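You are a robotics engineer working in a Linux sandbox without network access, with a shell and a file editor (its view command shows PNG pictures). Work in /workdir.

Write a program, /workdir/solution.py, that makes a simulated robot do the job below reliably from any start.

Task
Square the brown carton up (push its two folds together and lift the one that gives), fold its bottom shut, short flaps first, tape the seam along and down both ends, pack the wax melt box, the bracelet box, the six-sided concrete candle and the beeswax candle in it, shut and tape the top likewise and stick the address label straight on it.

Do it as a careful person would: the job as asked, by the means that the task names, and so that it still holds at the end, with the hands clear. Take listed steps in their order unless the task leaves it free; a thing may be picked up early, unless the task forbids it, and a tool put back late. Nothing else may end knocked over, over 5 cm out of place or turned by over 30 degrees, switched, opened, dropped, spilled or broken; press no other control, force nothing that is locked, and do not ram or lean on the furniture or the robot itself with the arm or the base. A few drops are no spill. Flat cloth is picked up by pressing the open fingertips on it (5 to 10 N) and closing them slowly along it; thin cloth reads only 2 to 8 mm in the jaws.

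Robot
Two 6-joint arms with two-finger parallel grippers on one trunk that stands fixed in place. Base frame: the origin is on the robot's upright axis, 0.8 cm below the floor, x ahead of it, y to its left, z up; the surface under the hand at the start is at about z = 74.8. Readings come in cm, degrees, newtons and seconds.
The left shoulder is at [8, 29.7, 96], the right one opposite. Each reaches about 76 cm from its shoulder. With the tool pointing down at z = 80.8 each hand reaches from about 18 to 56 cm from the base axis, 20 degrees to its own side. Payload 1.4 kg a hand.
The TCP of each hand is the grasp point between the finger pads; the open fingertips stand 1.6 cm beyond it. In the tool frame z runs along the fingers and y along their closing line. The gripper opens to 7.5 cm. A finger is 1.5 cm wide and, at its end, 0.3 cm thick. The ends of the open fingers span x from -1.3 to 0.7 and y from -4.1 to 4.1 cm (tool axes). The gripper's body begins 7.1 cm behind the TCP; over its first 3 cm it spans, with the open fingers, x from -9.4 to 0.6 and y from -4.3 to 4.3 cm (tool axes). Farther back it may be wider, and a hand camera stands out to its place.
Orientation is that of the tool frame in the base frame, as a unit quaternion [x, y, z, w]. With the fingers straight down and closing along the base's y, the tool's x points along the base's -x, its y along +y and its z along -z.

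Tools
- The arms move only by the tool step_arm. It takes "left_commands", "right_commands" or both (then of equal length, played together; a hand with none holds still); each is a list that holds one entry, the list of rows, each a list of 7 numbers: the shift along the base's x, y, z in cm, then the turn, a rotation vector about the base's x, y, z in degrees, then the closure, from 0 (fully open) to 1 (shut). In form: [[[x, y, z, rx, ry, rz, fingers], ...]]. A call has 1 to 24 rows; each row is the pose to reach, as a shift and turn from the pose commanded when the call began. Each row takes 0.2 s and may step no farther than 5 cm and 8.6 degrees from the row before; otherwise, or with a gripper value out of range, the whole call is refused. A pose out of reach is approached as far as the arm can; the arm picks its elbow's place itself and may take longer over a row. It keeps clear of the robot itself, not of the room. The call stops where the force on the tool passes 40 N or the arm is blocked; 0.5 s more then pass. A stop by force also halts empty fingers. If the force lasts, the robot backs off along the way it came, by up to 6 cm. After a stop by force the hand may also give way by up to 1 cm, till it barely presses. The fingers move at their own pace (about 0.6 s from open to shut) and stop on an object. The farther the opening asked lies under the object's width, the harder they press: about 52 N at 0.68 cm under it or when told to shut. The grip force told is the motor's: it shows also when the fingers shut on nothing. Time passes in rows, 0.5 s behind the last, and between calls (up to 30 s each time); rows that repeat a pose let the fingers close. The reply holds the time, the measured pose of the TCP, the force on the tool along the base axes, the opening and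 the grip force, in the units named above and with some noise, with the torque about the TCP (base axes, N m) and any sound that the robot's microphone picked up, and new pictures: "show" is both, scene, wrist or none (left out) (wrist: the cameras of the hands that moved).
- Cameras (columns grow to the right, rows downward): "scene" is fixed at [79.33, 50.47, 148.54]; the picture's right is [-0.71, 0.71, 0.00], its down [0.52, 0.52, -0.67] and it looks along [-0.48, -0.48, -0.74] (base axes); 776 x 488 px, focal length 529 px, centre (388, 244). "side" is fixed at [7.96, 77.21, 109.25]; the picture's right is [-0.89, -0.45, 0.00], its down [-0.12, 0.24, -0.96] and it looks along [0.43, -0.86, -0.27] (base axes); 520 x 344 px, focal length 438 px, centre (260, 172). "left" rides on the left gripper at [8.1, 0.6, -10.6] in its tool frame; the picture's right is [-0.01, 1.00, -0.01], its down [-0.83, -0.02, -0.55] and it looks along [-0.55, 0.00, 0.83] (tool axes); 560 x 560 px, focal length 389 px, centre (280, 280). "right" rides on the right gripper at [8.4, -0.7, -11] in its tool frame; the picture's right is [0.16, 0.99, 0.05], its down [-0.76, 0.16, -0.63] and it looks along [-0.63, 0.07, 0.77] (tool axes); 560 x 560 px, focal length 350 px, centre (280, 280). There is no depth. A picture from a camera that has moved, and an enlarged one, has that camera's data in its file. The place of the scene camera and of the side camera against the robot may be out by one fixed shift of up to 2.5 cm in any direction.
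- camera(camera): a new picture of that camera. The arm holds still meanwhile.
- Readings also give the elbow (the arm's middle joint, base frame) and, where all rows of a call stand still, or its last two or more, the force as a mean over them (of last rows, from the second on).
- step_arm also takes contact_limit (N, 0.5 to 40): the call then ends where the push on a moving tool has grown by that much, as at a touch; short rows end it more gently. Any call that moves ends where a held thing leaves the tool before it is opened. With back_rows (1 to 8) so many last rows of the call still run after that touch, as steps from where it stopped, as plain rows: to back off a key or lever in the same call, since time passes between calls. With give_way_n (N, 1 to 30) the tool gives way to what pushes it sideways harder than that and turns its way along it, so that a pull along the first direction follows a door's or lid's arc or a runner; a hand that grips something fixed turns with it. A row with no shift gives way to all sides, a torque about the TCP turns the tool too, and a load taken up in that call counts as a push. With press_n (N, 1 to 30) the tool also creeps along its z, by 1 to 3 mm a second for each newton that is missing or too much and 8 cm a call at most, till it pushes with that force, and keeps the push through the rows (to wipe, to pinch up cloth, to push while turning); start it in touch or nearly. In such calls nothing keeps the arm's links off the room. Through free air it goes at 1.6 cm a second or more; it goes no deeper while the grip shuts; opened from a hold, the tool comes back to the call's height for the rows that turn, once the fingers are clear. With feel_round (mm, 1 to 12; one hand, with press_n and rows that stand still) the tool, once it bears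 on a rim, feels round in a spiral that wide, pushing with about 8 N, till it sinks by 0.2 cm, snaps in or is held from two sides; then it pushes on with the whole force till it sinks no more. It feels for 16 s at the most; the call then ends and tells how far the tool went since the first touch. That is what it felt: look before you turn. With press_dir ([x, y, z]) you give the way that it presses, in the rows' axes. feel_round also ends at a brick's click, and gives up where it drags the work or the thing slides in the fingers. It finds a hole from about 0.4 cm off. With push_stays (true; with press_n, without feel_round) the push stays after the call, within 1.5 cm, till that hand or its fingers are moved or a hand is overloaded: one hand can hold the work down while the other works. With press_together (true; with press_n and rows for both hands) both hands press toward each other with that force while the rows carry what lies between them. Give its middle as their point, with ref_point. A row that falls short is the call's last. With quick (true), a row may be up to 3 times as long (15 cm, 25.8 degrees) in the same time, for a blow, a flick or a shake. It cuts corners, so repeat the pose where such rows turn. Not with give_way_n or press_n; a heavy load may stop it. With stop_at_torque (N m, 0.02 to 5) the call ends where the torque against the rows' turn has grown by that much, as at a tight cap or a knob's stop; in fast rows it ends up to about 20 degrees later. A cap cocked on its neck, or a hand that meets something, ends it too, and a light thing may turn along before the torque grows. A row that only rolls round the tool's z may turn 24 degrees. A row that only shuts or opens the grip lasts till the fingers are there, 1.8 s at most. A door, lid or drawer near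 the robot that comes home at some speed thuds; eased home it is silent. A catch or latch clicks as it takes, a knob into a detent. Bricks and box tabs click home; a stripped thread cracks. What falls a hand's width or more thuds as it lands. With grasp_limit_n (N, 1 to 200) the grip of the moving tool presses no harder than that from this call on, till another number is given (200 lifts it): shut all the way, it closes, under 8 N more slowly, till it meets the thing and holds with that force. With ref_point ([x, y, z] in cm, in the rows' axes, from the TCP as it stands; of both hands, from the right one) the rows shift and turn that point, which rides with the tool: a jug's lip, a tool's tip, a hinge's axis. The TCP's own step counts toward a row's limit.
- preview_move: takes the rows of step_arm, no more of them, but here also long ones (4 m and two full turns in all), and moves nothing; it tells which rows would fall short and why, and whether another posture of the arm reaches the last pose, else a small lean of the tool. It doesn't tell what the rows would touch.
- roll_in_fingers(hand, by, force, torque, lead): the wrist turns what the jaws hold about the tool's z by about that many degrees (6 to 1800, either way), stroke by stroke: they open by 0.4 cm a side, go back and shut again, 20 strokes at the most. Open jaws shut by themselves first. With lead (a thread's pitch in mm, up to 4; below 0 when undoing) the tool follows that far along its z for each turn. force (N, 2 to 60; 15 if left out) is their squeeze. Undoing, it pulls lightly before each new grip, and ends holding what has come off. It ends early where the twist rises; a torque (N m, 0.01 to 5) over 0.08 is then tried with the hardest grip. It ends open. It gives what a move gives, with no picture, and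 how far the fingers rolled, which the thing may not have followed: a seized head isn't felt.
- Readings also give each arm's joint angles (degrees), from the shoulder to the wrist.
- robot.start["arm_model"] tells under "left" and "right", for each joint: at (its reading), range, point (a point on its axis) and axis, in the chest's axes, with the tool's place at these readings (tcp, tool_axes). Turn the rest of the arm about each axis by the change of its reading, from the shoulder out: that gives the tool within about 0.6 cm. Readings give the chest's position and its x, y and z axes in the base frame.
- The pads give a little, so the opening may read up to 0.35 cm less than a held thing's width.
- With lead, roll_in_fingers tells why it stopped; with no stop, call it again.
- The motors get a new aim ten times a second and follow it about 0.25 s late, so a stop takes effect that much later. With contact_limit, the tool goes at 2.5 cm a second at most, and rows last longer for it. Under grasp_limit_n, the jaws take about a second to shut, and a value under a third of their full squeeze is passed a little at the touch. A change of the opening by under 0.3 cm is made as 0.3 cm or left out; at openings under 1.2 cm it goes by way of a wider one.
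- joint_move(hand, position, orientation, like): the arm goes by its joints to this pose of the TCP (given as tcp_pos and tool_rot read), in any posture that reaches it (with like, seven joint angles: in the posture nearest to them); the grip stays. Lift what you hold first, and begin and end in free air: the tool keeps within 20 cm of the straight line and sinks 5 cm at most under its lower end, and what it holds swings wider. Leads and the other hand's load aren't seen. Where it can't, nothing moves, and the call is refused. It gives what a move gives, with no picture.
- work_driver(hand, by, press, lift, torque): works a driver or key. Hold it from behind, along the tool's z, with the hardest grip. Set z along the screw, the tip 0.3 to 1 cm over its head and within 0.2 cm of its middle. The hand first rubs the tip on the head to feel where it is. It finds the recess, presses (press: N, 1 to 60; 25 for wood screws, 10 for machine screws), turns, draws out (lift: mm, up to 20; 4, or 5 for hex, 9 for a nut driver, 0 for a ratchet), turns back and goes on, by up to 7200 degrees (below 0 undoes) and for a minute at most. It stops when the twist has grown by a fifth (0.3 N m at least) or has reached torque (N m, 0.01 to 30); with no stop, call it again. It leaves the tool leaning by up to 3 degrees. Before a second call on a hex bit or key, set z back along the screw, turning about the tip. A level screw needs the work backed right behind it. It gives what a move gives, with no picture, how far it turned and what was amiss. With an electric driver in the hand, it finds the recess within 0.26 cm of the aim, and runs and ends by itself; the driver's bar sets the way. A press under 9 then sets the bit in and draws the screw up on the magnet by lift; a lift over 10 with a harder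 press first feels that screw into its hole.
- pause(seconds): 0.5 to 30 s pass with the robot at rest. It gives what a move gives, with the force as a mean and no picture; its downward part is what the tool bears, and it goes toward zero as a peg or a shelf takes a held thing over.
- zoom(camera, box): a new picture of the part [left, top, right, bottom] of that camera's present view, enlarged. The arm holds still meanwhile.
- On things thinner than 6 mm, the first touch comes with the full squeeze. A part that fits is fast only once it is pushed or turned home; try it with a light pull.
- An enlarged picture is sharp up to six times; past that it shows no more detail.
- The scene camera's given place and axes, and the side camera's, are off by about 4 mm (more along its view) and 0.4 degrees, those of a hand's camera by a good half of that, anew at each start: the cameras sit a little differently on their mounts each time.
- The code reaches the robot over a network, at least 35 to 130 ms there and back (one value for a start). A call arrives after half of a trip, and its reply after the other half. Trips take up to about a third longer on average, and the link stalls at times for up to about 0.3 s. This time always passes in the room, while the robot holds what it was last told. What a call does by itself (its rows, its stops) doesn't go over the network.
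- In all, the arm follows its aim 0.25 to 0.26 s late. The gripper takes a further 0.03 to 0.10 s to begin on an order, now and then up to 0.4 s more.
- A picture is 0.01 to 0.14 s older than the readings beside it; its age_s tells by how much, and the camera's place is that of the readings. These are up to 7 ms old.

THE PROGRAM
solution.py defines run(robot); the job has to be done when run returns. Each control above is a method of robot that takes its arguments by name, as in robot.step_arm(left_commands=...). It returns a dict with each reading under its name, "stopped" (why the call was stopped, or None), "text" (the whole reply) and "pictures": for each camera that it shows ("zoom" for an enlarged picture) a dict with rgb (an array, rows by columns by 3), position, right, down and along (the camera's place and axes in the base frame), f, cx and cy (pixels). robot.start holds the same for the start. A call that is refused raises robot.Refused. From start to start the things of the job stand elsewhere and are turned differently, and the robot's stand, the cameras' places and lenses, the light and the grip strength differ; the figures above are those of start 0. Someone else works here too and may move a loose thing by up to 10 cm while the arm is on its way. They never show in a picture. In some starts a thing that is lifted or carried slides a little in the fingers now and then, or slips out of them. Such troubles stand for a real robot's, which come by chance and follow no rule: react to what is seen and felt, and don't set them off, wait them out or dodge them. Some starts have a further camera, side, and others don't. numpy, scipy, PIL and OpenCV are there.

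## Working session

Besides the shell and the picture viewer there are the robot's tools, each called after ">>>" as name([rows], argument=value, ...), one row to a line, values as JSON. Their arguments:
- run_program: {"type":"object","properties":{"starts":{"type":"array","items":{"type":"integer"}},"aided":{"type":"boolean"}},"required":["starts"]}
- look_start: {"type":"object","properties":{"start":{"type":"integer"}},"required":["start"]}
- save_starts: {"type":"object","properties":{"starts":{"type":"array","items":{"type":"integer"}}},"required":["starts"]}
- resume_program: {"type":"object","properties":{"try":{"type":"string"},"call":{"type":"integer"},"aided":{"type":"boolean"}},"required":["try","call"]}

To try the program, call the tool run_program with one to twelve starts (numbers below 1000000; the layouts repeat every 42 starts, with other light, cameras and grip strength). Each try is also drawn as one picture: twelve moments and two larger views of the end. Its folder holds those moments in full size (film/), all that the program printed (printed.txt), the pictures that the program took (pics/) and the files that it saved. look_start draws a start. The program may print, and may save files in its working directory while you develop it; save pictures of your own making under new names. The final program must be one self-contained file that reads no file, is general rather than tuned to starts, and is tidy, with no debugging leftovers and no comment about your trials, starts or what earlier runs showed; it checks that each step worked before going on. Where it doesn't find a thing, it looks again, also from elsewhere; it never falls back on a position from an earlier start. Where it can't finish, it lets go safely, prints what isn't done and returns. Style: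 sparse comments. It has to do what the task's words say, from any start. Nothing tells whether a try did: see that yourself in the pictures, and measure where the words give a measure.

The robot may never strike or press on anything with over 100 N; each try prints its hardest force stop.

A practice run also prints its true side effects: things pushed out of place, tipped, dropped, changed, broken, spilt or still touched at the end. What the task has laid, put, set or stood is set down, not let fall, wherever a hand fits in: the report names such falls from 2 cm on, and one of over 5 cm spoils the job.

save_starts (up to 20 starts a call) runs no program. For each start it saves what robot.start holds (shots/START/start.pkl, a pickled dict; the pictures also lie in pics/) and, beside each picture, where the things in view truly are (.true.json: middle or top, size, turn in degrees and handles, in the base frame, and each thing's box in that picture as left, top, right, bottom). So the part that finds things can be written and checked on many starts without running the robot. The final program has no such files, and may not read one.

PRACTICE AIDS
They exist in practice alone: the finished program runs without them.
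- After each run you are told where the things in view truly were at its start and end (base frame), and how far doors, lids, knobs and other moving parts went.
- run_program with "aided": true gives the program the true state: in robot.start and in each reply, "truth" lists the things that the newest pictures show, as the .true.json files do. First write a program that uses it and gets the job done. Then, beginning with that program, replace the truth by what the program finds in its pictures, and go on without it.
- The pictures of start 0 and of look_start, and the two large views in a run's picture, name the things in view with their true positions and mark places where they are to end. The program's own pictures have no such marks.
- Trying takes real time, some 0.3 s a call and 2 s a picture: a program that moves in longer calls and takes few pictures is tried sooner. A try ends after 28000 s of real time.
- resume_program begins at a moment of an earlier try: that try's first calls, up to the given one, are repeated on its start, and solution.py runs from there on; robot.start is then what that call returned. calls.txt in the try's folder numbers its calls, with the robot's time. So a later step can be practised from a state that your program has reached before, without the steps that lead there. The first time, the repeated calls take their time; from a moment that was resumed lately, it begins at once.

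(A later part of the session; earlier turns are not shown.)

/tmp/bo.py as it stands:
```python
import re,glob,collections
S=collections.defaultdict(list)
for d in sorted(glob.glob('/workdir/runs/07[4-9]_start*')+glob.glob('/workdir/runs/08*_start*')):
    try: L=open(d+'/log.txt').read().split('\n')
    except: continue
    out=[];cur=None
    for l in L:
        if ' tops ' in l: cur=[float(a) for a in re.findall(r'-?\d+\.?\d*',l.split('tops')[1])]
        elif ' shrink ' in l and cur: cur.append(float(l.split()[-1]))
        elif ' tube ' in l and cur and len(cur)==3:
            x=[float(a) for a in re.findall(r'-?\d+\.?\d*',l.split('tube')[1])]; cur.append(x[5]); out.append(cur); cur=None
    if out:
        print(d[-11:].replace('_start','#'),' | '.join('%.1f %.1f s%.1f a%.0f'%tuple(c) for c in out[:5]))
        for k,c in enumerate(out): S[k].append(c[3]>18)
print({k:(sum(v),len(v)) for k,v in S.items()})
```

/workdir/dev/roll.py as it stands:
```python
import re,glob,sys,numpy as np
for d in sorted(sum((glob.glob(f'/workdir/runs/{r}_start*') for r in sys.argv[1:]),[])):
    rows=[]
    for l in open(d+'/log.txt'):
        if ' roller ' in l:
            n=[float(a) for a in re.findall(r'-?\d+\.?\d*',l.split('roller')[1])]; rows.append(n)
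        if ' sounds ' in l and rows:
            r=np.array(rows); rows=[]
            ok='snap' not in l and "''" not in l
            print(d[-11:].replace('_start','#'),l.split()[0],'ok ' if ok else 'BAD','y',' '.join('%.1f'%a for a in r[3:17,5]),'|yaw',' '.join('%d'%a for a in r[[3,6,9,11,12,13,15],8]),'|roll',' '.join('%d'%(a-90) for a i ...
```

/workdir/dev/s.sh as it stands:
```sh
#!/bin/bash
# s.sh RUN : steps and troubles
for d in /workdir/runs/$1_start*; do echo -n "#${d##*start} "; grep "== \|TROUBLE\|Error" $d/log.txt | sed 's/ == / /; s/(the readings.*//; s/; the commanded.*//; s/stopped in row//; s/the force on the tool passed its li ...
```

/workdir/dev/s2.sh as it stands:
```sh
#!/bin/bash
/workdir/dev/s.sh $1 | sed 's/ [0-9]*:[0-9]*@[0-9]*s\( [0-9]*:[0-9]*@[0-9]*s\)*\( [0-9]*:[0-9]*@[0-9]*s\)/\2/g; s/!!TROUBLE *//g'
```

>>> run_program(starts=[27,70,87,94,95,96,97,98,99,100,101,102], aided=true)

```text
start 27: the program ran to its end; ended at 1301 s after 626 calls; force stops 0; side effects: none; picture: runs/084_start27/film.png
truly, at the start (base frame, cm): brown carton middle [38.3, 5.1, 74.2], turned -98.0 degrees; wax melt box middle [57.2, -0.5, 75.3], turned 13.0 degrees; brown carton inside top [33.6, 5.7, 81.8], turned -98.0 degrees; bracelet box middle [50.2, 20.3, 75.5], turned -119.0 degrees; six-sided concrete candle middle [38.6, 39.3, 76.3], turned 176.0 degrees; beeswax candle middle [37.9, 28.3, 78.1], turned -151.0 degrees; address label middle [44.6, -47.2, 81.5], turned -96.0 degrees; brown carton back bottom flap middle [27.2, -8.5, 75.1], turned to 0.0 degrees (shut 90.0, open 0.0); brown carton back wall middle [36.3, -9.8, 75.1], turned to 178.0 degrees (shut 90.0, open 0.0); brown carton left bottom flap middle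 [30.1, 9.2, 74.8], turned to 0.0 degrees (shut 90.0, open 0.0); brown carton left wall middle [38.7, 8.0, 74.8], turned to 2.0 degrees (shut 90.0, open 0.0); brown carton front bottom flap middle [29.3, 6.3, 74.2], turned to 0.0 degrees (shut 90.0, open 0.0); brown carton back top flap middle [45.3, -11.0, 75.1], turned to 0.0 degrees (shut 90.0, open 0.0); brown carton right top flap middle [44.5, -14.0, 74.4], turned to -0.0 degrees (shut 90.0, open 0.0); brown carton left top flap middle [47.4, 6.9, 74.8], turned to 0.0 degrees (shut 90.0, open 0.0); red tape gun middle [38.6, -32.0, 76.9], turned 9.0 degrees
truly, at the end (base frame, cm): brown carton middle [44.9, 7.2, 79.5], turned 40.0 degrees; wax melt box middle [54.4, 5.2, 76.0], turned -139.0 degrees; brown carton inside top [49.9, 1.3, 74.8], turned 40.0 degrees; bracelet box middle [54.3, 5.7, 79.0], turned 40.0 degrees; six-sided concrete candle middle [45.4, -4.3, 77.0], turned -168.0 degrees; beeswax candle middle [48.2, 1.6, 78.6], turned -117.0 degrees; address label middle [51.0, -1.5, 85.0], turned -50.0 degrees; red tape gun middle [38.8, -32.1, 76.9], turned 10.0 degrees; label feeder middle [47.2, -47.5, 77.7], turned -96.0 degrees
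truly, parts that move: brown carton back bottom flap turns from 90 (shut) to 0 (open) degrees: 0 at the start, -12.5 to 90.8 on the way, 90 at the end; brown carton back wall turns from 90 (shut) to 0 (open) degrees: 178 at the start, 45 to 178 on the way, 91 at the end; brown carton left bottom flap turns from 90 (shut) to 0 (open) degrees: 0 at the start, 0 to 150.6 on the way, 89.7 at the end; brown carton left wall turns from 90 (shut) to 0 (open) degrees: 2 at the start, 2 to 135 on the way, 89 at the end; brown carton front bottom flap turns from 90 (shut) to 0 (open) degrees: 0 at the start, 0 to 90.6 on the way, 90 at the end; brown carton back top flap turns from 90 (shut) to 0 (open) degrees: 0 at the start, -2.8 to 90.3 on the way, 90.3 at the end; brown carton right top flap turns from 90 (shut) to 0 (open) degrees: -0 at the start, -107.9 to 95.2 on the way, 89.9 at the end; brown carton left top flap turns from 90 (shut) to 0 (open) degrees: 0 at the start, -105.2 to 98.3 on the way, 89.9 at the end
cpu 113 s, 347 MB

start 70: the program ran to its end; ended at 1211 s after 585 calls; force stops 0; side effects: none; picture: runs/084_start70/film.png
truly, at the start (base frame, cm): brown carton middle [42.0, 3.9, 73.4], turned -100.0 degrees; wax melt box middle [55.5, 19.2, 74.6], turned 23.0 degrees; brown carton inside top [37.3, 4.7, 81.1], turned -100.0 degrees; bracelet box middle [60.4, 35.7, 74.8], turned 122.0 degrees; six-sided concrete candle middle [44.0, 31.8, 75.3], turned 170.0 degrees; beeswax candle middle [36.9, 41.0, 76.9], turned -49.0 degrees; address label middle [52.4, -47.3, 80.8], turned -91.0 degrees; brown carton back bottom flap middle [30.3, -9.2, 74.3], turned to 0.0 degrees (shut 90.0, open 0.0); brown carton right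 bottom flap middle [30.1, -12.2, 73.7], turned to -0.0 degrees (shut 90.0, open 0.0); brown carton front bottom flap middle [33.0, 5.5, 73.4], turned to 0.0 degrees (shut 90.0, open 0.0); brown carton back wall middle [39.3, -10.9, 74.3], turned to 178.0 degrees (shut 90.0, open 0.0); brown carton left bottom flap middle [33.9, 8.4, 74.1], turned to 0.0 degrees (shut 90.0, open 0.0); brown carton right wall middle [38.7, -13.9, 73.7], turned to 2.0 degrees (shut 90.0, open 0.0); brown carton left wall middle [42.5, 6.8, 74.1], turned to 2.0 degrees (shut 90.0, open 0.0); brown carton back top flap middle [48.3, -12.5, 74.3], turned to 0.0 degrees (shut 90.0, open 0.0); brown carton right top flap middle [47.3, -15.4, 73.7], turned to -0.0 degrees (shut 90.0, open 0.0)
truly, at the end (base frame, cm): brown carton middle [44.4, 5.4, 78.7], turned 34.0 degrees; wax melt box middle [54.5, 1.4, 75.3], turned 33.0 degrees; brown carton inside top [48.6, -1.0, 74.0], turned 34.0 degrees; bracelet box middle [54.8, 1.9, 78.1], turned -146.0 degrees; six-sided concrete candle middle [43.2, -6.5, 76.0], turned -178.0 degrees; beeswax candle middle [47.4, -0.6, 77.4], turned -17.0 degrees; address label middle [48.5, -4.5, 84.3], turned -55.0 degrees; red tape gun middle [45.4, -33.6, 76.2], turned 15.0 degrees; label feeder middle [55.0, -47.3, 77.0], turned -91.0 degrees; brown carton left wall middle [39.9, -6.8, 78.7], turned to 88.4 degrees (shut 90.0, open 0.0); brown carton left top flap middle [43.0, -4.6, 83.7], turned to 89.9 degrees (shut 90.0, open 0.0)
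truly, parts that move: brown carton back bottom flap turns from 90 (shut) to 0 (open) degrees: 0 at the start, -12 to 90.6 on the way, 90 at the end; brown carton right bottom flap turns from 90 (shut) to 0 (open) degrees: -0 at the start, -0 to 153.6 on the way, 89.7 at the end; brown carton front bottom flap turns from 90 (shut) to 0 (open) degrees: 0 at the start, -1.8 to 90.4 on the way, 90 at the end; brown carton back wall turns from 90 (shut) to 0 (open) degrees: 178 at the start, 49.7 to 178 on the way, 91.6 at the end; brown carton left bottom flap turns from 90 (shut) to 0 (open) degrees: 0 at the start, 0 to 146.1 on the way, 89.7 at the end; brown carton right wall turns from 90 (shut) to 0 (open) degrees: 2 at the start, 2 to 130.3 on the way, 88.4 at the end; brown carton left wall turns from 90 (shut) to 0 (open) degrees: 2 at the start, 2 to 130.3 on the way, 88.4 at the end; brown carton back top flap turns from 90 (shut) to 0 (open) degrees: 0 at the start, -7.2 to 90.3 on the way, 90.2 at the end
cpu 96 s, 347 MB

start 87: the program ran to its end; ended at 1357 s after 707 calls; force stops 0; side effects: none; picture: runs/084_start87/film.png
truly, at the start (base frame, cm): brown carton middle [47.7, -0.6, 75.1], turned -71.0 degrees; wax melt box middle [69.7, 29.7, 76.1], turned -103.0 degrees; brown carton inside top [43.3, -2.1, 82.8], turned -71.0 degrees; bracelet box middle [57.2, 24.9, 76.3], turned -77.0 degrees; six-sided concrete candle middle [45.3, 20.7, 77.1], turned 20.0 degrees; beeswax candle middle [41.3, 43.5, 78.8], turned 4.0 degrees; address label middle [72.1, -48.9, 82.4], turned -95.0 degrees; brown carton front bottom flap middle [39.1, -3.5, 75.1], turned to 0.0 degrees (shut 90.0, open 0.0); brown carton left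 bottom flap middle [38.5, -0.5, 75.8], turned to 0.0 degrees (shut 90.0, open 0.0); brown carton back bottom flap middle [43.9, -17.7, 76.0], turned to 0.3 degrees (shut 90.0, open 0.0); brown carton right bottom flap middle [45.2, -20.4, 75.3], turned to -0.0 degrees (shut 90.0, open 0.0); brown carton left wall middle [46.8, 2.3, 75.8], turned to 2.0 degrees (shut 90.0, open 0.0); brown carton back wall middle [52.5, -14.8, 76.0], turned to 178.0 degrees (shut 90.0, open 0.0); brown carton right wall middle [53.5, -17.6, 75.3], turned to 2.0 degrees (shut 90.0, open 0.0); brown carton left top flap middle [55.1, 5.1, 75.8], turned to 0.0 degrees (shut 90.0, open 0.0); brown carton front top flap middle [56.4, 2.4, 75.1], turned to 0.0 degrees (shut 90.0, open 0.0)
truly, at the end (base frame, cm): brown carton middle [43.0, 5.4, 80.4], turned 34.0 degrees; wax melt box middle [52.7, 2.6, 76.9], turned 35.0 degrees; brown carton inside top [47.3, -0.9, 75.7], turned 34.0 degrees; bracelet box middle [53.3, 2.4, 79.5], turned 34.0 degrees; six-sided concrete candle middle [42.7, -6.5, 77.8], turned 56.0 degrees; beeswax candle middle [46.3, -0.4, 79.2], turned -127.0 degrees; address label middle [48.0, -4.5, 85.9], turned -56.0 degrees
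truly, parts that move: brown carton front bottom flap turns from 90 (shut) to 0 (open) degrees: 0 at the start, -1.7 to 90.4 on the way, 90 at the end; brown carton left bottom flap turns from 90 (shut) to 0 (open) degrees: 0 at the start, 0 to 145.3 on the way, 89.7 at the end; brown carton back bottom flap turns from 90 (shut) to 0 (open) degrees: 0.3 at the start, -12.9 to 90.5 on the way, 90 at the end; brown carton right bottom flap turns from 90 (shut) to 0 (open) degrees: -0 at the start, -0 to 157.5 on the way, 89.7 at the end; brown carton left wall turns from 90 (shut) to 0 (open) degrees: 2 at the start, 2 to 130.4 on the way, 87.9 at the end; brown carton back wall turns from 90 (shut) to 0 (open) degrees: 178 at the start, 49.6 to 178 on the way, 92.1 at the end; brown carton right wall turns from 90 (shut) to 0 (open) degrees: 2 at the start, 2 to 130.4 on the way, 87.9 at the end; brown carton left top flap turns from 90 (shut) to 0 (open) degrees: 0 at the start, -108.9 to 97.6 on the way, 90 at the end
cpu 104 s, 347 MB

start 94: the program ran to its end; ended at 1263 s after 620 calls; force stops 0; side effects: none; picture: runs/084_start94/film.png
truly, at the start (base frame, cm): brown carton middle [34.2, 3.5, 73.4], turned -70.0 degrees; wax melt box middle [45.4, 31.8, 74.6], turned 41.0 degrees; brown carton inside top [29.7, 1.9, 81.0], turned -70.0 degrees; bracelet box middle [58.9, 37.0, 74.8], turned 144.0 degrees; six-sided concrete candle middle [26.5, 27.0, 75.4], turned 138.0 degrees; beeswax candle middle [34.6, 21.1, 77.2], turned -16.0 degrees; address label middle [43.9, -46.9, 80.7], turned -93.0 degrees; brown carton front bottom flap middle [25.6, 0.4, 73.4], turned to 0.0 degrees (shut 90.0, open 0.0); brown carton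 back bottom flap middle [30.7, -13.7, 74.3], turned to 0.0 degrees (shut 90.0, open 0.0); brown carton left bottom flap middle [24.9, 3.4, 74.0], turned to 0.0 degrees (shut 90.0, open 0.0); brown carton right bottom flap middle [32.1, -16.4, 73.6], turned to -0.0 degrees (shut 90.0, open 0.0); brown carton back wall middle [39.3, -10.5, 74.3], turned to 178.0 degrees (shut 90.0, open 0.0); brown carton left wall middle [33.1, 6.4, 74.0], turned to 2.0 degrees (shut 90.0, open 0.0); brown carton left top flap middle [41.3, 9.4, 74.0], turned to 0.0 degrees (shut 90.0, open 0.0); brown carton front top flap middle [42.7, 6.7, 73.4], turned to 0.0 degrees (shut 90.0, open 0.0); brown carton back top flap middle [47.9, -7.4, 74.3], turned to 0.0 degrees (shut 90.0, open 0.0)
truly, at the end (base frame, cm): brown carton middle [42.8, 5.4, 78.7], turned 34.0 degrees; wax melt box middle [52.2, 2.6, 75.3], turned -145.0 degrees; brown carton inside top [47.1, -1.0, 74.0], turned 34.0 degrees; bracelet box middle [52.4, 2.8, 78.2], turned -144.0 degrees; six-sided concrete candle middle [42.3, -6.0, 76.2], turned 121.0 degrees; beeswax candle middle [45.7, -0.1, 77.7], turned 8.0 degrees; address label middle [47.7, -4.2, 84.2], turned -55.0 degrees; label feeder middle [46.5, -47.1, 76.9], turned -93.0 degrees
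truly, parts that move: brown carton front bottom flap turns from 90 (shut) to 0 (open) degrees: 0 at the start, -2.5 to 90.4 on the way, 90 at the end; brown carton back bottom flap turns from 90 (shut) to 0 (open) degrees: 0 at the start, -12.5 to 90.5 on the way, 90 at the end; brown carton left bottom flap turns from 90 (shut) to 0 (open) degrees: 0 at the start, 0 to 149.8 on the way, 89.7 at the end; brown carton right bottom flap turns from 90 (shut) to 0 (open) degrees: -0 at the start, -0 to 154.4 on the way, 89.7 at the end; brown carton back wall turns from 90 (shut) to 0 (open) degrees: 178 at the start, 49.1 to 178 on the way, 92.5 at the end; brown carton left wall turns from 90 (shut) to 0 (open) degrees: 2 at the start, 2 to 130.9 on the way, 87.5 at the end; brown carton left top flap turns from 90 (shut) to 0 (open) degrees: 0 at the start, -108.8 to 100 on the way, 90 at the end; brown carton front top flap turns from 90 (shut) to 0 (open) degrees: 0 at the start, -4.1 to 90.3 on the way, 90.2 at the end
cpu 98 s, 348 MB

start 95: the program ran to its end; ended at 1251 s after 620 calls; force stops 0; side effects: none; picture: runs/084_start95/film.png
truly, at the start (base frame, cm): brown carton middle [43.7, 5.2, 75.1], turned -80.0 degrees; wax melt box middle [50.9, 42.7, 76.2], turned 25.0 degrees; brown carton inside top [39.1, 4.3, 82.8], turned -80.0 degrees; bracelet box middle [40.1, 33.8, 76.4], turned -14.0 degrees; six-sided concrete candle middle [49.1, 29.4, 76.9], turned 143.0 degrees; beeswax candle middle [64.2, 22.1, 78.5], turned 83.0 degrees; address label middle [34.9, -45.6, 82.4], turned -101.0 degrees; brown carton back bottom flap middle [37.5, -11.2, 76.0], turned to 0.0 degrees (shut 90.0, open 0.0); brown carton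 front bottom flap middle [34.8, 3.5, 75.1], turned to 0.0 degrees (shut 90.0, open 0.0); brown carton left bottom flap middle [34.6, 6.6, 75.7], turned to 0.0 degrees (shut 90.0, open 0.0); brown carton left wall middle [43.2, 8.2, 75.7], turned to 2.0 degrees (shut 90.0, open 0.0); brown carton back wall middle [46.4, -9.5, 76.0], turned to 178.0 degrees (shut 90.0, open 0.0); brown carton left top flap middle [51.8, 9.7, 75.7], turned to 0.0 degrees (shut 90.0, open 0.0); brown carton front top flap middle [52.7, 6.8, 75.1], turned to 0.0 degrees (shut 90.0, open 0.0); red tape gun middle [43.1, -25.4, 77.8], turned -23.0 degrees; brown carton back top flap middle [55.4, -7.9, 76.0], turned to 0.0 degrees (shut 90.0, open 0.0)
truly, at the end (base frame, cm): brown carton middle [45.3, 5.5, 80.4], turned 34.0 degrees; wax melt box middle [54.3, 2.6, 76.9], turned -145.0 degrees; brown carton inside top [49.6, -0.8, 75.7], turned 34.0 degrees; bracelet box middle [55.0, 2.8, 79.7], turned -146.0 degrees; six-sided concrete candle middle [44.4, -6.2, 77.6], turned 126.0 degrees; beeswax candle middle [48.1, -0.5, 79.0], turned 132.0 degrees; address label middle [49.7, -4.4, 85.9], turned -54.0 degrees; label feeder middle [37.4, -46.1, 78.7], turned -101.0 degrees; red tape gun middle [43.5, -25.7, 77.8], turned -23.0 degrees; brown carton left wall middle [40.8, -6.8, 80.4], turned to 89.1 degrees (shut 90.0, open 0.0); brown carton left top flap middle [44.0, -4.6, 85.3], turned to 90.0 degrees (shut 90.0, open 0.0)
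truly, parts that move: brown carton back bottom flap turns from 90 (shut) to 0 (open) degrees: 0 at the start, -13.4 to 90.7 on the way, 90 at the end; brown carton front bottom flap turns from 90 (shut) to 0 (open) degrees: 0 at the start, -0.2 to 90.6 on the way, 90 at the end; brown carton left bottom flap turns from 90 (shut) to 0 (open) degrees: 0 at the start, 0 to 151.9 on the way, 89.7 at the end; brown carton left wall turns from 90 (shut) to 0 (open) degrees: 2 at the start, 2 to 135 on the way, 89.1 at the end; brown carton back wall turns from 90 (shut) to 0 (open) degrees: 178 at the start, 45 to 178 on the way, 90.9 at the end; brown carton left top flap turns from 90 (shut) to 0 (open) degrees: 0 at the start, -109.7 to 98.3 on the way, 90 at the end; brown carton front top flap turns from 90 (shut) to 0 (open) degrees: 0 at the start, -0.5 to 90.3 on the way, 90.2 at the end; brown carton back top flap turns from 90 (shut) to 0 (open) degrees: 0 at the start, -1.3 to 90.3 on the way, 90.3 at the end
cpu 99 s, 347 MB

start 96: the program ran to its end; ended at 1290 s after 626 calls; force stops 0; side effects: none; picture: runs/084_start96/film.png
truly, at the start (base frame, cm): brown carton middle [50.4, 17.7, 74.2], turned -124.0 degrees; wax melt box middle [55.1, 44.9, 75.3], turned -83.0 degrees; brown carton inside top [46.5, 20.3, 81.8], turned -124.0 degrees; bracelet box middle [67.8, 42.5, 75.5], turned -145.0 degrees; six-sided concrete candle middle [68.4, 34.1, 76.1], turned 65.0 degrees; beeswax candle middle [48.0, 52.2, 77.8], turned -32.0 degrees; address label middle [51.3, -36.8, 81.5], turned -96.0 degrees; brown carton right bottom flap middle [33.1, 7.5, 74.4], turned to -0.0 degrees (shut 90.0, open 0.0); brown carton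 back bottom flap middle [34.5, 10.3, 75.1], turned to 0.0 degrees (shut 90.0, open 0.0); brown carton front bottom flap middle [42.8, 22.7, 74.2], turned to 0.0 degrees (shut 90.0, open 0.0); brown carton right wall middle [40.4, 2.7, 74.4], turned to 2.0 degrees (shut 90.0, open 0.0); brown carton left bottom flap middle [44.8, 25.0, 74.8], turned to 0.0 degrees (shut 90.0, open 0.0); brown carton back wall middle [42.1, 5.2, 75.1], turned to 178.0 degrees (shut 90.0, open 0.0); brown carton right top flap middle [47.7, -2.2, 74.4], turned to -0.0 degrees (shut 90.0, open 0.0); brown carton back top flap middle [49.7, 0.1, 75.1], turned to 0.0 degrees (shut 90.0, open 0.0); brown carton left wall middle [52.1, 20.2, 74.8], turned to 2.0 degrees (shut 90.0, open 0.0)
truly, at the end (base frame, cm): brown carton middle [43.3, 6.2, 79.5], turned 37.0 degrees; wax melt box middle [53.0, 3.1, 76.0], turned -143.0 degrees; brown carton inside top [47.9, 0.1, 74.8], turned 37.0 degrees; bracelet box middle [53.3, 3.3, 78.8], turned -143.0 degrees; six-sided concrete candle middle [42.7, -5.2, 76.8], turned 67.0 degrees; beeswax candle middle [46.4, 0.3, 78.3], turned -125.0 degrees; address label middle [48.6, -3.2, 85.0], turned -52.0 degrees; label feeder middle [53.8, -37.0, 77.7], turned -96.0 degrees; red tape gun middle [46.5, -21.5, 76.9], turned 6.0 degrees; brown carton left wall middle [39.4, -6.3, 79.5], turned to 89.5 degrees (shut 90.0, open 0.0)
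truly, parts that move: brown carton right bottom flap turns from 90 (shut) to 0 (open) degrees: -0 at the start, -0 to 151.2 on the way, 89.7 at the end; brown carton back bottom flap turns from 90 (shut) to 0 (open) degrees: 0 at the start, -13 to 90.9 on the way, 90 at the end; brown carton front bottom flap turns from 90 (shut) to 0 (open) degrees: 0 at the start, 0 to 90.8 on the way, 90 at the end; brown carton right wall turns from 90 (shut) to 0 (open) degrees: 2 at the start, 2 to 135 on the way, 89.5 at the end; brown carton left bottom flap turns from 90 (shut) to 0 (open) degrees: 0 at the start, 0 to 155.6 on the way, 89.7 at the end; brown carton back wall turns from 90 (shut) to 0 (open) degrees: 178 at the start, 45 to 178 on the way, 90.5 at the end; brown carton right top flap turns from 90 (shut) to 0 (open) degrees: -0 at the start, -112.4 to 97.7 on the way, 90 at the end; brown carton back top flap turns from 90 (shut) to 0 (open) degrees: 0 at the start, -7.4 to 90.3 on the way, 90.3 at the end
cpu 101 s, 347 MB

start 97: the program ran to its end; ended at 1263 s after 644 calls; force stops 0; side effects: none; picture: runs/084_start97/film.png
truly, at the start (base frame, cm): brown carton middle [46.9, 9.9, 74.3], turned -91.0 degrees; wax melt box middle [45.5, 40.3, 75.5], turned 21.0 degrees; brown carton inside top [42.2, 10.0, 81.9], turned -91.0 degrees; bracelet box middle [64.4, 23.8, 75.7], turned -104.0 degrees; six-sided concrete candle middle [46.2, 27.4, 76.2], turned 147.0 degrees; beeswax candle middle [56.5, 33.8, 77.8], turned -70.0 degrees; address label middle [49.2, -47.0, 81.6], turned -89.0 degrees; brown carton back bottom flap middle [37.6, -4.9, 75.2], turned to 0.0 degrees (shut 90.0, open 0.0); brown carton right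 bottom flap middle [37.9, -7.9, 74.5], turned to -0.0 degrees (shut 90.0, open 0.0); brown carton front bottom flap middle [37.8, 10.1, 74.3], turned to 0.0 degrees (shut 90.0, open 0.0); brown carton back wall middle [46.7, -5.1, 75.2], turned to 178.0 degrees (shut 90.0, open 0.0); brown carton right wall middle [46.7, -8.1, 74.5], turned to 2.0 degrees (shut 90.0, open 0.0); brown carton left bottom flap middle [38.2, 13.1, 74.9], turned to 0.0 degrees (shut 90.0, open 0.0); brown carton left wall middle [46.9, 12.9, 74.9], turned to 2.0 degrees (shut 90.0, open 0.0); brown carton back top flap middle [55.8, -5.2, 75.2], turned to 0.0 degrees (shut 90.0, open 0.0); brown carton right top flap middle [55.4, -8.2, 74.5], turned to -0.0 degrees (shut 90.0, open 0.0)
truly, at the end (base frame, cm): brown carton middle [43.7, 4.9, 79.6], turned 34.0 degrees; wax melt box middle [53.5, 1.3, 76.2], turned -146.0 degrees; brown carton inside top [48.0, -1.4, 74.9], turned 34.0 degrees; bracelet box middle [53.6, 1.6, 79.2], turned -146.0 degrees; six-sided concrete candle middle [42.9, -6.6, 76.9], turned 124.0 degrees; beeswax candle middle [46.4, -0.7, 78.3], turned -151.0 degrees; address label middle [48.7, -4.9, 85.1], turned -55.0 degrees; label feeder middle [51.8, -47.0, 77.8], turned -89.0 degrees
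truly, parts that move: brown carton back bottom flap turns from 90 (shut) to 0 (open) degrees: 0 at the start, -12.4 to 90.4 on the way, 90 at the end; brown carton right bottom flap turns from 90 (shut) to 0 (open) degrees: -0 at the start, -0 to 152.6 on the way, 89.7 at the end; brown carton front bottom flap turns from 90 (shut) to 0 (open) degrees: 0 at the start, -1.5 to 90.4 on the way, 90 at the end; brown carton back wall turns from 90 (shut) to 0 (open) degrees: 178 at the start, 50.4 to 178 on the way, 92.1 at the end; brown carton right wall turns from 90 (shut) to 0 (open) degrees: 2 at the start, 2 to 129.6 on the way, 87.9 at the end; brown carton left bottom flap turns from 90 (shut) to 0 (open) degrees: 0 at the start, 0 to 149.9 on the way, 89.7 at the end; brown carton left wall turns from 90 (shut) to 0 (open) degrees: 2 at the start, 2 to 129.6 on the way, 87.9 at the end; brown carton back top flap turns from 90 (shut) to 0 (open) degrees: 0 at the start, -1.3 to 90.3 on the way, 90.3 at the end
cpu 117 s, 347 MB

start 98: the program ran to its end; ended at 1272 s after 630 calls; force stops 0; side effects: none; picture: runs/084_start98/film.png
truly, at the start (base frame, cm): brown carton middle [35.3, 4.8, 74.8], turned -86.0 degrees; wax melt box middle [58.3, 13.4, 75.8], turned -3.0 degrees; brown carton inside top [30.6, 4.4, 82.4], turned -86.0 degrees; bracelet box middle [45.9, 27.5, 76.0], turned 102.0 degrees; six-sided concrete candle middle [31.4, 29.8, 76.7], turned 82.0 degrees; beeswax candle middle [39.4, 43.0, 78.3], turned 68.0 degrees; address label middle [41.3, -48.3, 82.1], turned -92.0 degrees; brown carton back bottom flap middle [27.3, -10.8, 75.7], turned to 0.0 degrees (shut 90.0, open 0.0); brown carton right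 bottom flap middle [27.9, -13.8, 75.0], turned to -0.0 degrees (shut 90.0, open 0.0); brown carton back wall middle [36.4, -10.2, 75.7], turned to 178.0 degrees (shut 90.0, open 0.0); brown carton front bottom flap middle [26.2, 4.1, 74.8], turned to 0.0 degrees (shut 90.0, open 0.0); brown carton right wall middle [36.6, -13.2, 75.0], turned to 2.0 degrees (shut 90.0, open 0.0); brown carton left bottom flap middle [26.4, 7.2, 75.4], turned to 0.0 degrees (shut 90.0, open 0.0); brown carton left wall middle [35.1, 7.8, 75.4], turned to 2.0 degrees (shut 90.0, open 0.0); brown carton back top flap middle [45.5, -9.6, 75.7], turned to 0.0 degrees (shut 90.0, open 0.0); brown carton right top flap middle [45.3, -12.6, 75.0], turned to -0.0 degrees (shut 90.0, open 0.0)
truly, at the end (base frame, cm): brown carton middle [43.2, 5.2, 80.1], turned 34.0 degrees; wax melt box middle [52.8, 2.4, 76.5], turned -145.0 degrees; brown carton inside top [47.5, -1.1, 75.4], turned 34.0 degrees; bracelet box middle [52.8, 3.0, 79.2], turned -145.0 degrees; six-sided concrete candle middle [42.6, -6.8, 77.4], turned 11.0 degrees; beeswax candle middle [46.2, -0.9, 78.8], turned 90.0 degrees; address label middle [47.7, -4.1, 85.6], turned -56.0 degrees; label feeder middle [43.9, -48.4, 78.3], turned -92.0 degrees; red tape gun middle [47.8, -31.3, 77.5], turned -1.0 degrees; brown carton left wall middle [38.8, -7.1, 80.1], turned to 89.1 degrees (shut 90.0, open 0.0); brown carton left top flap middle [41.9, -4.9, 85.0], turned to 89.9 degrees (shut 90.0, open 0.0)
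truly, parts that move: brown carton back bottom flap turns from 90 (shut) to 0 (open) degrees: 0 at the start, -12.4 to 90.7 on the way, 90 at the end; brown carton right bottom flap turns from 90 (shut) to 0 (open) degrees: -0 at the start, -0 to 153 on the way, 89.7 at the end; brown carton back wall turns from 90 (shut) to 0 (open) degrees: 178 at the start, 46.6 to 178 on the way, 90.9 at the end; brown carton front bottom flap turns from 90 (shut) to 0 (open) degrees: 0 at the start, -1.6 to 90.6 on the way, 90 at the end; brown carton right wall turns from 90 (shut) to 0 (open) degrees: 2 at the start, 2 to 133.4 on the way, 89.1 at the end; brown carton left bottom flap turns from 90 (shut) to 0 (open) degrees: 0 at the start, 0 to 149.3 on the way, 89.7 at the end; brown carton left wall turns from 90 (shut) to 0 (open) degrees: 2 at the start, 2 to 133.4 on the way, 89.1 at the end; brown carton back top flap turns from 90 (shut) to 0 (open) degrees: 0 at the start, -1.4 to 90.3 on the way, 90.3 at the end
cpu 94 s, 347 MB

start 99: the program ran to its end; ended at 1207 s after 595 calls; force stops 0; side effects: none; picture: runs/084_start99/film.png
truly, at the start (base frame, cm): brown carton middle [51.1, 15.2, 74.1], turned -73.0 degrees; wax melt box middle [33.6, 36.3, 75.4], turned -94.0 degrees; brown carton inside top [46.6, 13.8, 81.8], turned -73.0 degrees; bracelet box middle [51.5, 38.1, 75.6], turned 137.0 degrees; six-sided concrete candle middle [66.4, 19.9, 76.1], turned -38.0 degrees; beeswax candle middle [47.2, 49.0, 77.8], turned 78.0 degrees; address label middle [58.4, -37.7, 81.5], turned -79.0 degrees; brown carton left bottom flap middle [41.9, 15.5, 74.8], turned to 0.0 degrees (shut 90.0, open 0.0); brown carton front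 bottom flap middle [42.4, 12.5, 74.1], turned to 0.0 degrees (shut 90.0, open 0.0); brown carton back bottom flap middle [46.8, -1.8, 75.1], turned to 0.0 degrees (shut 90.0, open 0.0); brown carton left wall middle [50.2, 18.1, 74.8], turned to 2.0 degrees (shut 90.0, open 0.0); brown carton right bottom flap middle [48.1, -4.6, 74.4], turned to -0.0 degrees (shut 90.0, open 0.0); brown carton left top flap middle [58.6, 20.7, 74.8], turned to 0.0 degrees (shut 90.0, open 0.0); brown carton back wall middle [55.6, 0.9, 75.1], turned to 178.0 degrees (shut 90.0, open 0.0); brown carton right wall middle [56.5, -2.0, 74.4], turned to 2.0 degrees (shut 90.0, open 0.0); brown carton front top flap middle [59.8, 17.9, 74.1], turned to 0.0 degrees (shut 90.0, open 0.0)
truly, at the end (base frame, cm): brown carton middle [43.1, 5.9, 79.5], turned 35.0 degrees; wax melt box middle [52.9, 2.1, 76.1], turned 34.0 degrees; brown carton inside top [47.4, -0.4, 74.7], turned 35.0 degrees; bracelet box middle [53.2, 2.2, 79.1], turned 35.0 degrees; six-sided concrete candle middle [42.7, -5.8, 76.8], turned 4.0 degrees; beeswax candle middle [46.1, 0.0, 78.3], turned 7.0 degrees; address label middle [47.5, -3.4, 85.0], turned -53.0 degrees; label feeder middle [61.0, -37.3, 77.7], turned -79.0 degrees
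truly, parts that move: brown carton left bottom flap turns from 90 (shut) to 0 (open) degrees: 0 at the start, 0 to 147.9 on the way, 89.7 at the end; brown carton front bottom flap turns from 90 (shut) to 0 (open) degrees: 0 at the start, -1.5 to 90.4 on the way, 90 at the end; brown carton back bottom flap turns from 90 (shut) to 0 (open) degrees: 0 at the start, -12.5 to 90.5 on the way, 90 at the end; brown carton left wall turns from 90 (shut) to 0 (open) degrees: 2 at the start, 2 to 131.1 on the way, 88 at the end; brown carton right bottom flap turns from 90 (shut) to 0 (open) degrees: -0 at the start, -0.1 to 150.8 on the way, 89.7 at the end; brown carton left top flap turns from 90 (shut) to 0 (open) degrees: 0 at the start, -109.8 to 98.7 on the way, 90 at the end; brown carton back wall turns from 90 (shut) to 0 (open) degrees: 178 at the start, 48.9 to 178 on the way, 92 at the end; brown carton right wall turns from 90 (shut) to 0 (open) degrees: 2 at the start, 2 to 131.1 on the way, 88 at the end
cpu 106 s, 347 MB

start 100: the program ran to its end; ended at 1304 s after 650 calls; force stops 0; side effects: none; picture: runs/084_start100/film.png
truly, at the start (base frame, cm): brown carton middle [41.2, 3.6, 74.6], turned -76.0 degrees; wax melt box middle [61.0, 28.3, 75.7], turned 59.0 degrees; brown carton inside top [36.6, 2.5, 82.3], turned -76.0 degrees; bracelet box middle [49.5, 22.1, 75.9], turned 44.0 degrees; six-sided concrete candle middle [64.8, 11.0, 76.6], turned -177.0 degrees; beeswax candle middle [49.9, 37.3, 78.3], turned 85.0 degrees; address label middle [68.3, -40.2, 81.9], turned -98.0 degrees; brown carton back bottom flap middle [35.8, -13.1, 75.5], turned to 0.0 degrees (shut 90.0, open 0.0); brown carton front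 bottom flap middle [32.3, 1.4, 74.6], turned to 0.0 degrees (shut 90.0, open 0.0); brown carton right bottom flap middle [36.9, -16.0, 74.9], turned to -0.0 degrees (shut 90.0, open 0.0); brown carton left bottom flap middle [32.0, 4.4, 75.3], turned to 0.0 degrees (shut 90.0, open 0.0); brown carton back wall middle [44.7, -11.0, 75.5], turned to 178.0 degrees (shut 90.0, open 0.0); brown carton right wall middle [45.4, -13.9, 74.9], turned to 2.0 degrees (shut 90.0, open 0.0); brown carton left wall middle [40.5, 6.5, 75.3], turned to 2.0 degrees (shut 90.0, open 0.0); brown carton back top flap middle [53.6, -8.8, 75.5], turned to 0.0 degrees (shut 90.0, open 0.0); brown carton front top flap middle [50.1, 5.7, 74.6], turned to 0.0 degrees (shut 90.0, open 0.0)
truly, at the end (base frame, cm): brown carton middle [45.8, 6.4, 79.9], turned 34.0 degrees; wax melt box middle [55.5, 2.9, 76.4], turned 35.0 degrees; brown carton inside top [50.1, 0.0, 75.2], turned 34.0 degrees; bracelet box middle [55.5, 3.5, 79.3], turned -144.0 degrees; six-sided concrete candle middle [45.1, -4.8, 77.3], turned 62.0 degrees; beeswax candle middle [48.8, 0.8, 78.8], turned 29.0 degrees; address label middle [50.8, -3.5, 85.4], turned -57.0 degrees; red tape gun middle [46.1, -29.5, 77.3], turned -27.0 degrees
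truly, parts that move: brown carton back bottom flap turns from 90 (shut) to 0 (open) degrees: 0 at the start, -11.6 to 90.5 on the way, 90 at the end; brown carton front bottom flap turns from 90 (shut) to 0 (open) degrees: 0 at the start, -0.6 to 90.4 on the way, 90 at the end; brown carton right bottom flap turns from 90 (shut) to 0 (open) degrees: -0 at the start, -0 to 152.3 on the way, 89.7 at the end; brown carton left bottom flap turns from 90 (shut) to 0 (open) degrees: 0 at the start, 0 to 152.3 on the way, 89.7 at the end; brown carton back wall turns from 90 (shut) to 0 (open) degrees: 178 at the start, 45 to 178 on the way, 92.6 at the end; brown carton right wall turns from 90 (shut) to 0 (open) degrees: 2 at the start, 2 to 135 on the way, 87.4 at the end; brown carton left wall turns from 90 (shut) to 0 (open) degrees: 2 at the start, 2 to 135 on the way, 87.4 at the end; brown carton back top flap turns from 90 (shut) to 0 (open) degrees: 0 at the start, -2.3 to 90.3 on the way, 90.3 at the end
cpu 105 s, 348 MB

start 101: the program ran to its end; ended at 1252 s after 642 calls; force stops 0; side effects: none; picture: runs/084_start101/film.png
truly, at the start (base frame, cm): brown carton middle [48.9, 9.7, 73.9], turned -130.0 degrees; wax melt box middle [60.9, 31.3, 75.0], turned -59.0 degrees; brown carton inside top [45.2, 12.7, 81.6], turned -130.0 degrees; bracelet box middle [60.8, 42.4, 75.2], turned -92.0 degrees; six-sided concrete candle middle [43.7, 32.2, 75.9], turned 10.0 degrees; beeswax candle middle [34.5, 29.2, 77.5], turned -95.0 degrees; address label middle [52.0, -44.2, 81.3], turned -102.0 degrees; brown carton left bottom flap middle [44.0, 17.6, 74.6], turned to 0.0 degrees (shut 90.0, open 0.0); brown carton front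 bottom flap middle [41.8, 15.6, 73.9], turned to 0.0 degrees (shut 90.0, open 0.0); label feeder middle [54.5, -44.8, 77.5], turned -102.0 degrees; red tape gun middle [49.8, -24.3, 76.7], turned -16.0 degrees; brown carton back bottom flap middle [32.3, 4.0, 74.8], turned to 0.0 degrees (shut 90.0, open 0.0); brown carton right bottom flap middle [30.6, 1.4, 74.2], turned to -0.0 degrees (shut 90.0, open 0.0); brown carton left wall middle [50.8, 12.1, 74.6], turned to 2.0 degrees (shut 90.0, open 0.0); brown carton back wall middle [39.3, -1.8, 74.8], turned to 178.0 degrees (shut 90.0, open 0.0); brown carton right top flap middle [44.1, -9.7, 74.2], turned to -0.0 degrees (shut 90.0, open 0.0)
truly, at the end (base frame, cm): brown carton middle [43.2, 4.7, 79.2], turned 34.0 degrees; wax melt box middle [52.1, 1.8, 75.7], turned -147.0 degrees; brown carton inside top [47.5, -1.6, 74.5], turned 34.0 degrees; bracelet box middle [52.9, 2.8, 78.4], turned -146.0 degrees; six-sided concrete candle middle [42.4, -7.1, 76.6], turned -57.0 degrees; beeswax candle middle [46.4, -1.3, 78.0], turned -64.0 degrees; address label middle [48.2, -4.8, 84.7], turned -55.0 degrees; label feeder middle [54.5, -44.8, 77.5], turned -102.0 degrees; red tape gun middle [50.3, -24.4, 76.7], turned -16.0 degrees
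truly, parts that move: brown carton left bottom flap turns from 90 (shut) to 0 (open) degrees: 0 at the start, 0 to 149.9 on the way, 89.7 at the end; brown carton front bottom flap turns from 90 (shut) to 0 (open) degrees: 0 at the start, 0 to 90.4 on the way, 90 at the end; brown carton back bottom flap turns from 90 (shut) to 0 (open) degrees: 0 at the start, -13.4 to 90.4 on the way, 90 at the end; brown carton right bottom flap turns from 90 (shut) to 0 (open) degrees: -0 at the start, -0 to 150.5 on the way, 89.7 at the end; brown carton left wall turns from 90 (shut) to 0 (open) degrees: 2 at the start, 2 to 132.9 on the way, 88 at the end; brown carton back wall turns from 90 (shut) to 0 (open) degrees: 178 at the start, 47.1 to 178 on the way, 92 at the end; brown carton right top flap turns from 90 (shut) to 0 (open) degrees: -0 at the start, -109 to 96.2 on the way, 90 at the end; brown carton right wall turns from 90 (shut) to 0 (open) degrees: 2 at the start, 2 to 132.9 on the way, 88 at the end
cpu 101 s, 347 MB

start 102: the program ran to its end; ended at 1480 s after 746 calls; force stops 0; side effects: none; picture: runs/084_start102/film.png
truly, at the start (base frame, cm): brown carton middle [41.8, 3.8, 74.0], turned -73.0 degrees; wax melt box middle [59.7, 20.0, 75.0], turned 93.0 degrees; brown carton inside top [37.4, 2.4, 81.6], turned -73.0 degrees; bracelet box middle [57.0, 38.5, 75.2], turned -157.0 degrees; six-sided concrete candle middle [33.4, 20.9, 75.8], turned 20.0 degrees; beeswax candle middle [45.2, 27.0, 77.4], turned 145.0 degrees; address label middle [38.5, -47.2, 81.2], turned -84.0 degrees; brown carton front bottom flap middle [33.1, 1.1, 74.0], turned to 0.0 degrees (shut 90.0, open 0.0); brown carton back bottom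 flap middle [37.6, -13.2, 74.8], turned to 0.0 degrees (shut 90.0, open 0.0); brown carton left bottom flap middle [32.6, 4.1, 74.6], turned to 0.0 degrees (shut 90.0, open 0.0); brown carton right bottom flap middle [38.9, -16.0, 74.1], turned to -0.0 degrees (shut 90.0, open 0.0); brown carton back wall middle [46.3, -10.5, 74.8], turned to 178.0 degrees (shut 90.0, open 0.0); brown carton left wall middle [40.9, 6.7, 74.6], turned to 2.0 degrees (shut 90.0, open 0.0); brown carton left top flap middle [49.3, 9.3, 74.6], turned to 0.0 degrees (shut 90.0, open 0.0); brown carton front top flap middle [50.6, 6.6, 74.0], turned to 0.0 degrees (shut 90.0, open 0.0); brown carton back top flap middle [55.0, -7.8, 74.8], turned to 0.0 degrees (shut 90.0, open 0.0)
truly, at the end (base frame, cm): brown carton middle [44.1, 4.4, 79.2], turned 35.0 degrees; wax melt box middle [54.1, 1.2, 75.7], turned -145.0 degrees; brown carton inside top [48.5, -1.9, 74.5], turned 35.0 degrees; bracelet box middle [54.3, 1.1, 78.6], turned -144.0 degrees; six-sided concrete candle middle [43.7, -7.3, 76.5], turned -49.0 degrees; beeswax candle middle [46.9, -1.2, 77.9], turned 163.0 degrees; address label middle [48.9, -5.0, 84.7], turned -54.0 degrees; label feeder middle [41.1, -46.9, 77.4], turned -84.0 degrees; red tape gun middle [52.4, -26.8, 76.6], turned -36.0 degrees; brown carton left wall middle [39.9, -7.9, 79.2], turned to 88.2 degrees (shut 90.0, open 0.0); brown carton left top flap middle [43.0, -5.6, 84.1], turned to 90.0 degrees (shut 90.0, open 0.0)
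truly, parts that move: brown carton front bottom flap turns from 90 (shut) to 0 (open) degrees: 0 at the start, -1.5 to 90.5 on the way, 90 at the end; brown carton back bottom flap turns from 90 (shut) to 0 (open) degrees: 0 at the start, -13 to 90.7 on the way, 90 at the end; brown carton left bottom flap turns from 90 (shut) to 0 (open) degrees: 0 at the start, 0 to 152.9 on the way, 89.7 at the end; brown carton right bottom flap turns from 90 (shut) to 0 (open) degrees: -0 at the start, -0 to 155.8 on the way, 89.7 at the end; brown carton back wall turns from 90 (shut) to 0 (open) degrees: 178 at the start, 48.5 to 178 on the way, 91.8 at the end; brown carton left wall turns from 90 (shut) to 0 (open) degrees: 2 at the start, 2 to 131.5 on the way, 88.2 at the end; brown carton left top flap turns from 90 (shut) to 0 (open) degrees: 0 at the start, -116.2 to 99.8 on the way, 90 at the end; brown carton front top flap turns from 90 (shut) to 0 (open) degrees: 0 at the start, -8.6 to 90.3 on the way, 90.2 at the end
cpu 119 s, 348 MB
```

```bash
cd /workdir; dev/s2.sh 084 | cut -c1-200; sed -i "s/' sounds ' in l and rows/' stretch ' in l and len(rows)>20/; s/ok='snap' not in l and \"''\" not in l/ok='False' not in l/" dev/roll.py; python3 dev/roll.py 084 | cut -c1-100; sed -i 's/07\[4-9\]_start/xx/; s/08\*_start/084_start/' /tmp/bo.py; python3 /tmp/bo.py; grep -h "roller" runs/084_start27/log.txt | cut -c1-110 | sed -n '17,31p'
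```

```text
#100 17:633@1283s 
#101 17:624@1225s 
#102 7:273@531s [312 609s the tape did not run off in one piece] 10:437@871s [447 892s 6 (left hand): the held thing left the tool] 17:729@1456s 
#27 8:289@598s [293 617s the carton has slipped from the fingertips] 17:608@1272s 
#70 17:567@1183s 
#87 17:683@1323s 
#94 17:603@1237s 
#95 17:603@1228s 
#96 1:43@88s [82 156s 7 (right hand): the held thing left the tool] 17:608@1262s 
#97 17:627@1238s 
#98 17:605@1238s 
#99 17:578@1179s 
84#100 272 ok  y -0.4 -0.6 -0.6 -0.4 0.1 0.0 -0.3 -0.5 -0.4 -0.3 -0.8 -0.6 -0.9 -0.9 |yaw -15 -5 3 3
84#100 564 ok  y 1.1 -1.1 0.6 -0.3 0.2 -0.1 -0.1 -0.2 0.6 0.4 0.4 0.2 0.2 0.5 |yaw -4 -14 -8 2 5 6 5
84#101 283 ok  y -0.1 -0.4 -0.5 -0.9 -0.0 0.4 0.6 0.0 -0.5 -0.3 -1.0 -0.8 -1.3 -1.3 |yaw -17 -8 3 2 
84#101 555 ok  y 1.2 0.2 0.1 -0.4 0.2 -0.3 -0.3 -0.1 0.6 0.0 0.1 0.2 0.2 0.1 |yaw -5 -14 -10 1 3 3 4
84#102 300 BAD y -1.1 -1.3 -1.4 -0.9 -1.0 -0.4 -0.6 -1.0 -1.4 -1.2 -1.5 -1.3 -2.0 -1.9 |yaw -18 -7 0
84#102 360 ok  y -0.1 -0.1 -0.1 -0.5 0.7 0.6 0.6 0.4 1.0 1.4 1.3 1.2 0.6 0.6 |yaw -6 -14 -11 -2 2 3 
84#102 660 ok  y 1.1 1.2 1.3 1.4 1.8 1.8 2.3 -0.4 -0.9 -1.1 -0.7 -0.7 -0.7 -0.7 |yaw -1 -2 -2 -10 -1
084#27 271 ok  y 0.7 0.8 1.2 2.4 2.2 1.5 1.5 1.5 0.6 0.5 -0.2 -0.3 -0.5 -0.5 |yaw -16 -3 5 4 4 3 2 |
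084#27 537 ok  y 1.9 0.4 1.1 0.8 0.9 1.0 1.3 1.9 1.8 1.1 1.2 1.1 0.7 0.5 |yaw -4 -15 -11 1 3 5 4 |ro
084#70 218 ok  y -0.4 -0.9 -0.8 -0.6 -0.0 -0.2 -0.5 -0.5 -0.7 -0.6 -0.8 -0.7 -0.9 -0.9 |yaw -16 -6 2
084#70 499 ok  y 0.7 -0.1 -0.2 -0.7 -0.3 -0.5 -0.4 -0.2 0.3 -0.1 -0.1 -0.1 -0.1 0.1 |yaw -5 -15 -11 
084#87 305 ok  y -0.1 -0.3 -0.5 -0.4 -0.5 0.2 0.6 -0.1 -0.1 -0.2 -0.5 -0.2 -0.3 -0.3 |yaw -14 -4 5 4
084#87 614 ok  y 1.7 -1.1 0.2 -0.3 -0.0 -0.2 -0.1 -0.1 0.4 0.4 0.2 -0.2 0.2 0.2 |yaw -3 -13 -8 3 6 6
084#94 257 ok  y -0.1 -0.2 -0.4 -0.1 0.3 0.6 0.3 0.1 -0.2 -0.0 -0.1 0.1 -0.2 -0.2 |yaw -13 -4 5 4 4 
084#94 533 ok  y 1.5 0.1 -0.0 -0.4 -0.1 -0.1 0.0 0.1 0.9 0.5 0.3 0.4 0.4 0.2 |yaw -2 -14 -9 2 5 5 5 
084#95 271 ok  y -0.0 -0.1 -0.2 0.1 0.3 0.5 0.5 0.2 -0.0 0.0 -0.3 -0.1 -0.8 -0.6 |yaw -14 -4 5 4 5 4
084#95 533 ok  y 1.5 -0.1 0.7 -0.1 0.1 -0.0 -0.0 0.3 0.5 0.6 0.5 0.1 0.3 0.2 |yaw -3 -13 -9 1 5 6 5 
084#96 260 ok  y -0.2 -0.5 -0.6 -0.6 -0.5 -0.1 0.1 0.0 -1.0 -0.7 -1.1 -0.8 -1.3 -1.2 |yaw -16 -7 2 1
084#96 538 ok  y 0.3 -0.9 0.5 -0.1 0.0 -0.2 -0.2 0.2 0.2 0.3 0.1 -0.1 -0.2 0.1 |yaw -4 -14 -11 0 4 4
084#97 299 ok  y 0.5 0.0 -0.0 0.2 0.6 0.7 0.7 0.4 0.0 0.2 -0.4 0.0 -0.5 -0.6 |yaw -14 -5 5 4 4 3 2 |
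084#97 557 ok  y 1.6 -0.3 0.8 0.2 0.5 0.2 0.1 0.1 0.7 0.5 0.4 0.5 0.2 0.3 |yaw -4 -13 -10 1 4 5 4 |r
084#98 265 ok  y -0.5 -0.6 -0.7 -0.3 -0.5 -0.1 -0.3 -0.2 -0.5 -0.4 -0.5 -0.3 -0.8 -0.7 |yaw -16 -5 2
084#98 535 ok  y 1.2 -0.4 -0.1 -0.4 -0.1 -0.4 -0.4 -0.1 0.2 -0.1 -0.1 -0.1 -0.3 -0.2 |yaw -4 -14 -11
084#99 246 ok  y -0.3 -0.2 -0.1 0.2 0.9 0.5 0.2 0.2 -0.0 0.3 0.1 0.2 -0.1 -0.2 |yaw -14 -4 5 4 5 4 3
084#99 507 ok  y 2.0 -1.0 -0.7 -1.0 -0.8 -0.7 -0.7 -0.6 0.0 -0.3 -0.5 -0.5 -0.5 -0.5 |yaw -4 -17 -12
84#100 -0.4 -0.3 s1.4 a28
84#101 -0.4 -0.3 s1.2 a28
84#102 -0.3 0.1 s1.3 a32
084#27 -0.4 -0.9 s1.3 a28
084#70 -0.6 -0.6 s1.4 a28
084#87 -0.3 -0.1 s1.3 a28
084#94 -0.4 -0.2 s1.3 a28
084#95 -0.4 -0.3 s1.3 a28
084#96 -0.1 -0.0 s1.2 a28
084#97 -0.4 -0.4 s1.4 a32 | -0.4 -0.4 s0.3 a2 | -0.5 -0.4 s1.3 a27
084#98 -0.5 -0.2 s1.2 a28
084#99 -0.5 -0.4 s1.2 a28
{0: (12, 12), 1: (0, 1), 2: (1, 1)}
262 551s roller [-8.5 -0.3  0.7] 31 true [-7.5 -0.5  0.8] 30 1 90 f [-1 -1 -6] [ 0.7 -0.5 -0.2]
264 557s roller [-9.6 -0.3  0.8] 30 true [-8.6  0.2  0.9] 29 1 90 f [-4 -1 -3] [ 0.7 -0.3 -0.2]
265 558s roller [-11.   -0.2   1. ] 29 true [-9.9  0.2  0.9] 28 1 90 f [-5 -2  0] [ 0.7 -0.2 -0.2]
266 560s roller [-12.3   0.1   0.8] 30 true [-11.1   0.5   0.7] 29 1 90 f [-4 -2  0] [-0.3 -0.3 -0.2]
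267 561s roller [-14.2  -0.1  -0.5] 33 true [-13.3   0.2  -1. ] 33 1 89 f [-1  0  0] [-1.3 -0.2 -0.2]
268 562s roller [-13.8  -0.4  -1.1] 31 true [-13.   -0.1  -1.7] 31 0 88 f [ 3  2 -1] [-1.3 -0.  -0.2]
269 563s roller [-12.8  -0.4  -0.8] 29 true [-12.5  -0.1  -1.8] 31 0 87 f [10  4 -4] [-0.9  0.2 -0.2]
270 565s roller [-12.7  -0.2  -3.1] 29 true [-12.5   0.2  -4.2] 31 0 87 f [15  5 -7] [-0.8  0.4 -0.2]
271 566s roller [-12.6  -0.3  -5.3] 28 true [-12.3   0.4  -6.4] 30 0 86 f [10  3 -3] [-0.7  0.5 -0.2]
272 569s roller [-11.9  -0.1  -4.7] 39 true [-12.2   0.7  -5.7] 41 -1 88 f [ 8  2 -3] [-0.7  0.6 -0.2]
273 572s roller [-11.3  -0.6  -4.7] 48 true [-12.4   1.   -5.8] 52 -4 87 f [ 8  3 -4] [-0.7  1.  -0.2]
274 573s roller [-11.7  -0.1  -4.7] 56 true [-12.7   1.4  -5.6] 59 -5 87 f [ 7  3 -5] [-0.7  1.1 -0.2]
275 575s roller [-16.4   0.3  -5.7] 53 true [-16.8   1.9  -6.6] 55 -4 88 f [0 1 1] [-0.7  0.9 -0.2]
518 1075s roller [14.6 -0.8  3.4] 36 true [13.9  0.4  3.3] 38 -3 87 f [ 3  3 -2] [0.  0.5 0. ]
519 1077s roller [14.4  0.5 -1.1] 45 true [13.9  1.1 -1.4] 46 -9 89 f [ 1  0 -1] [0.  0.2 0. ]
```

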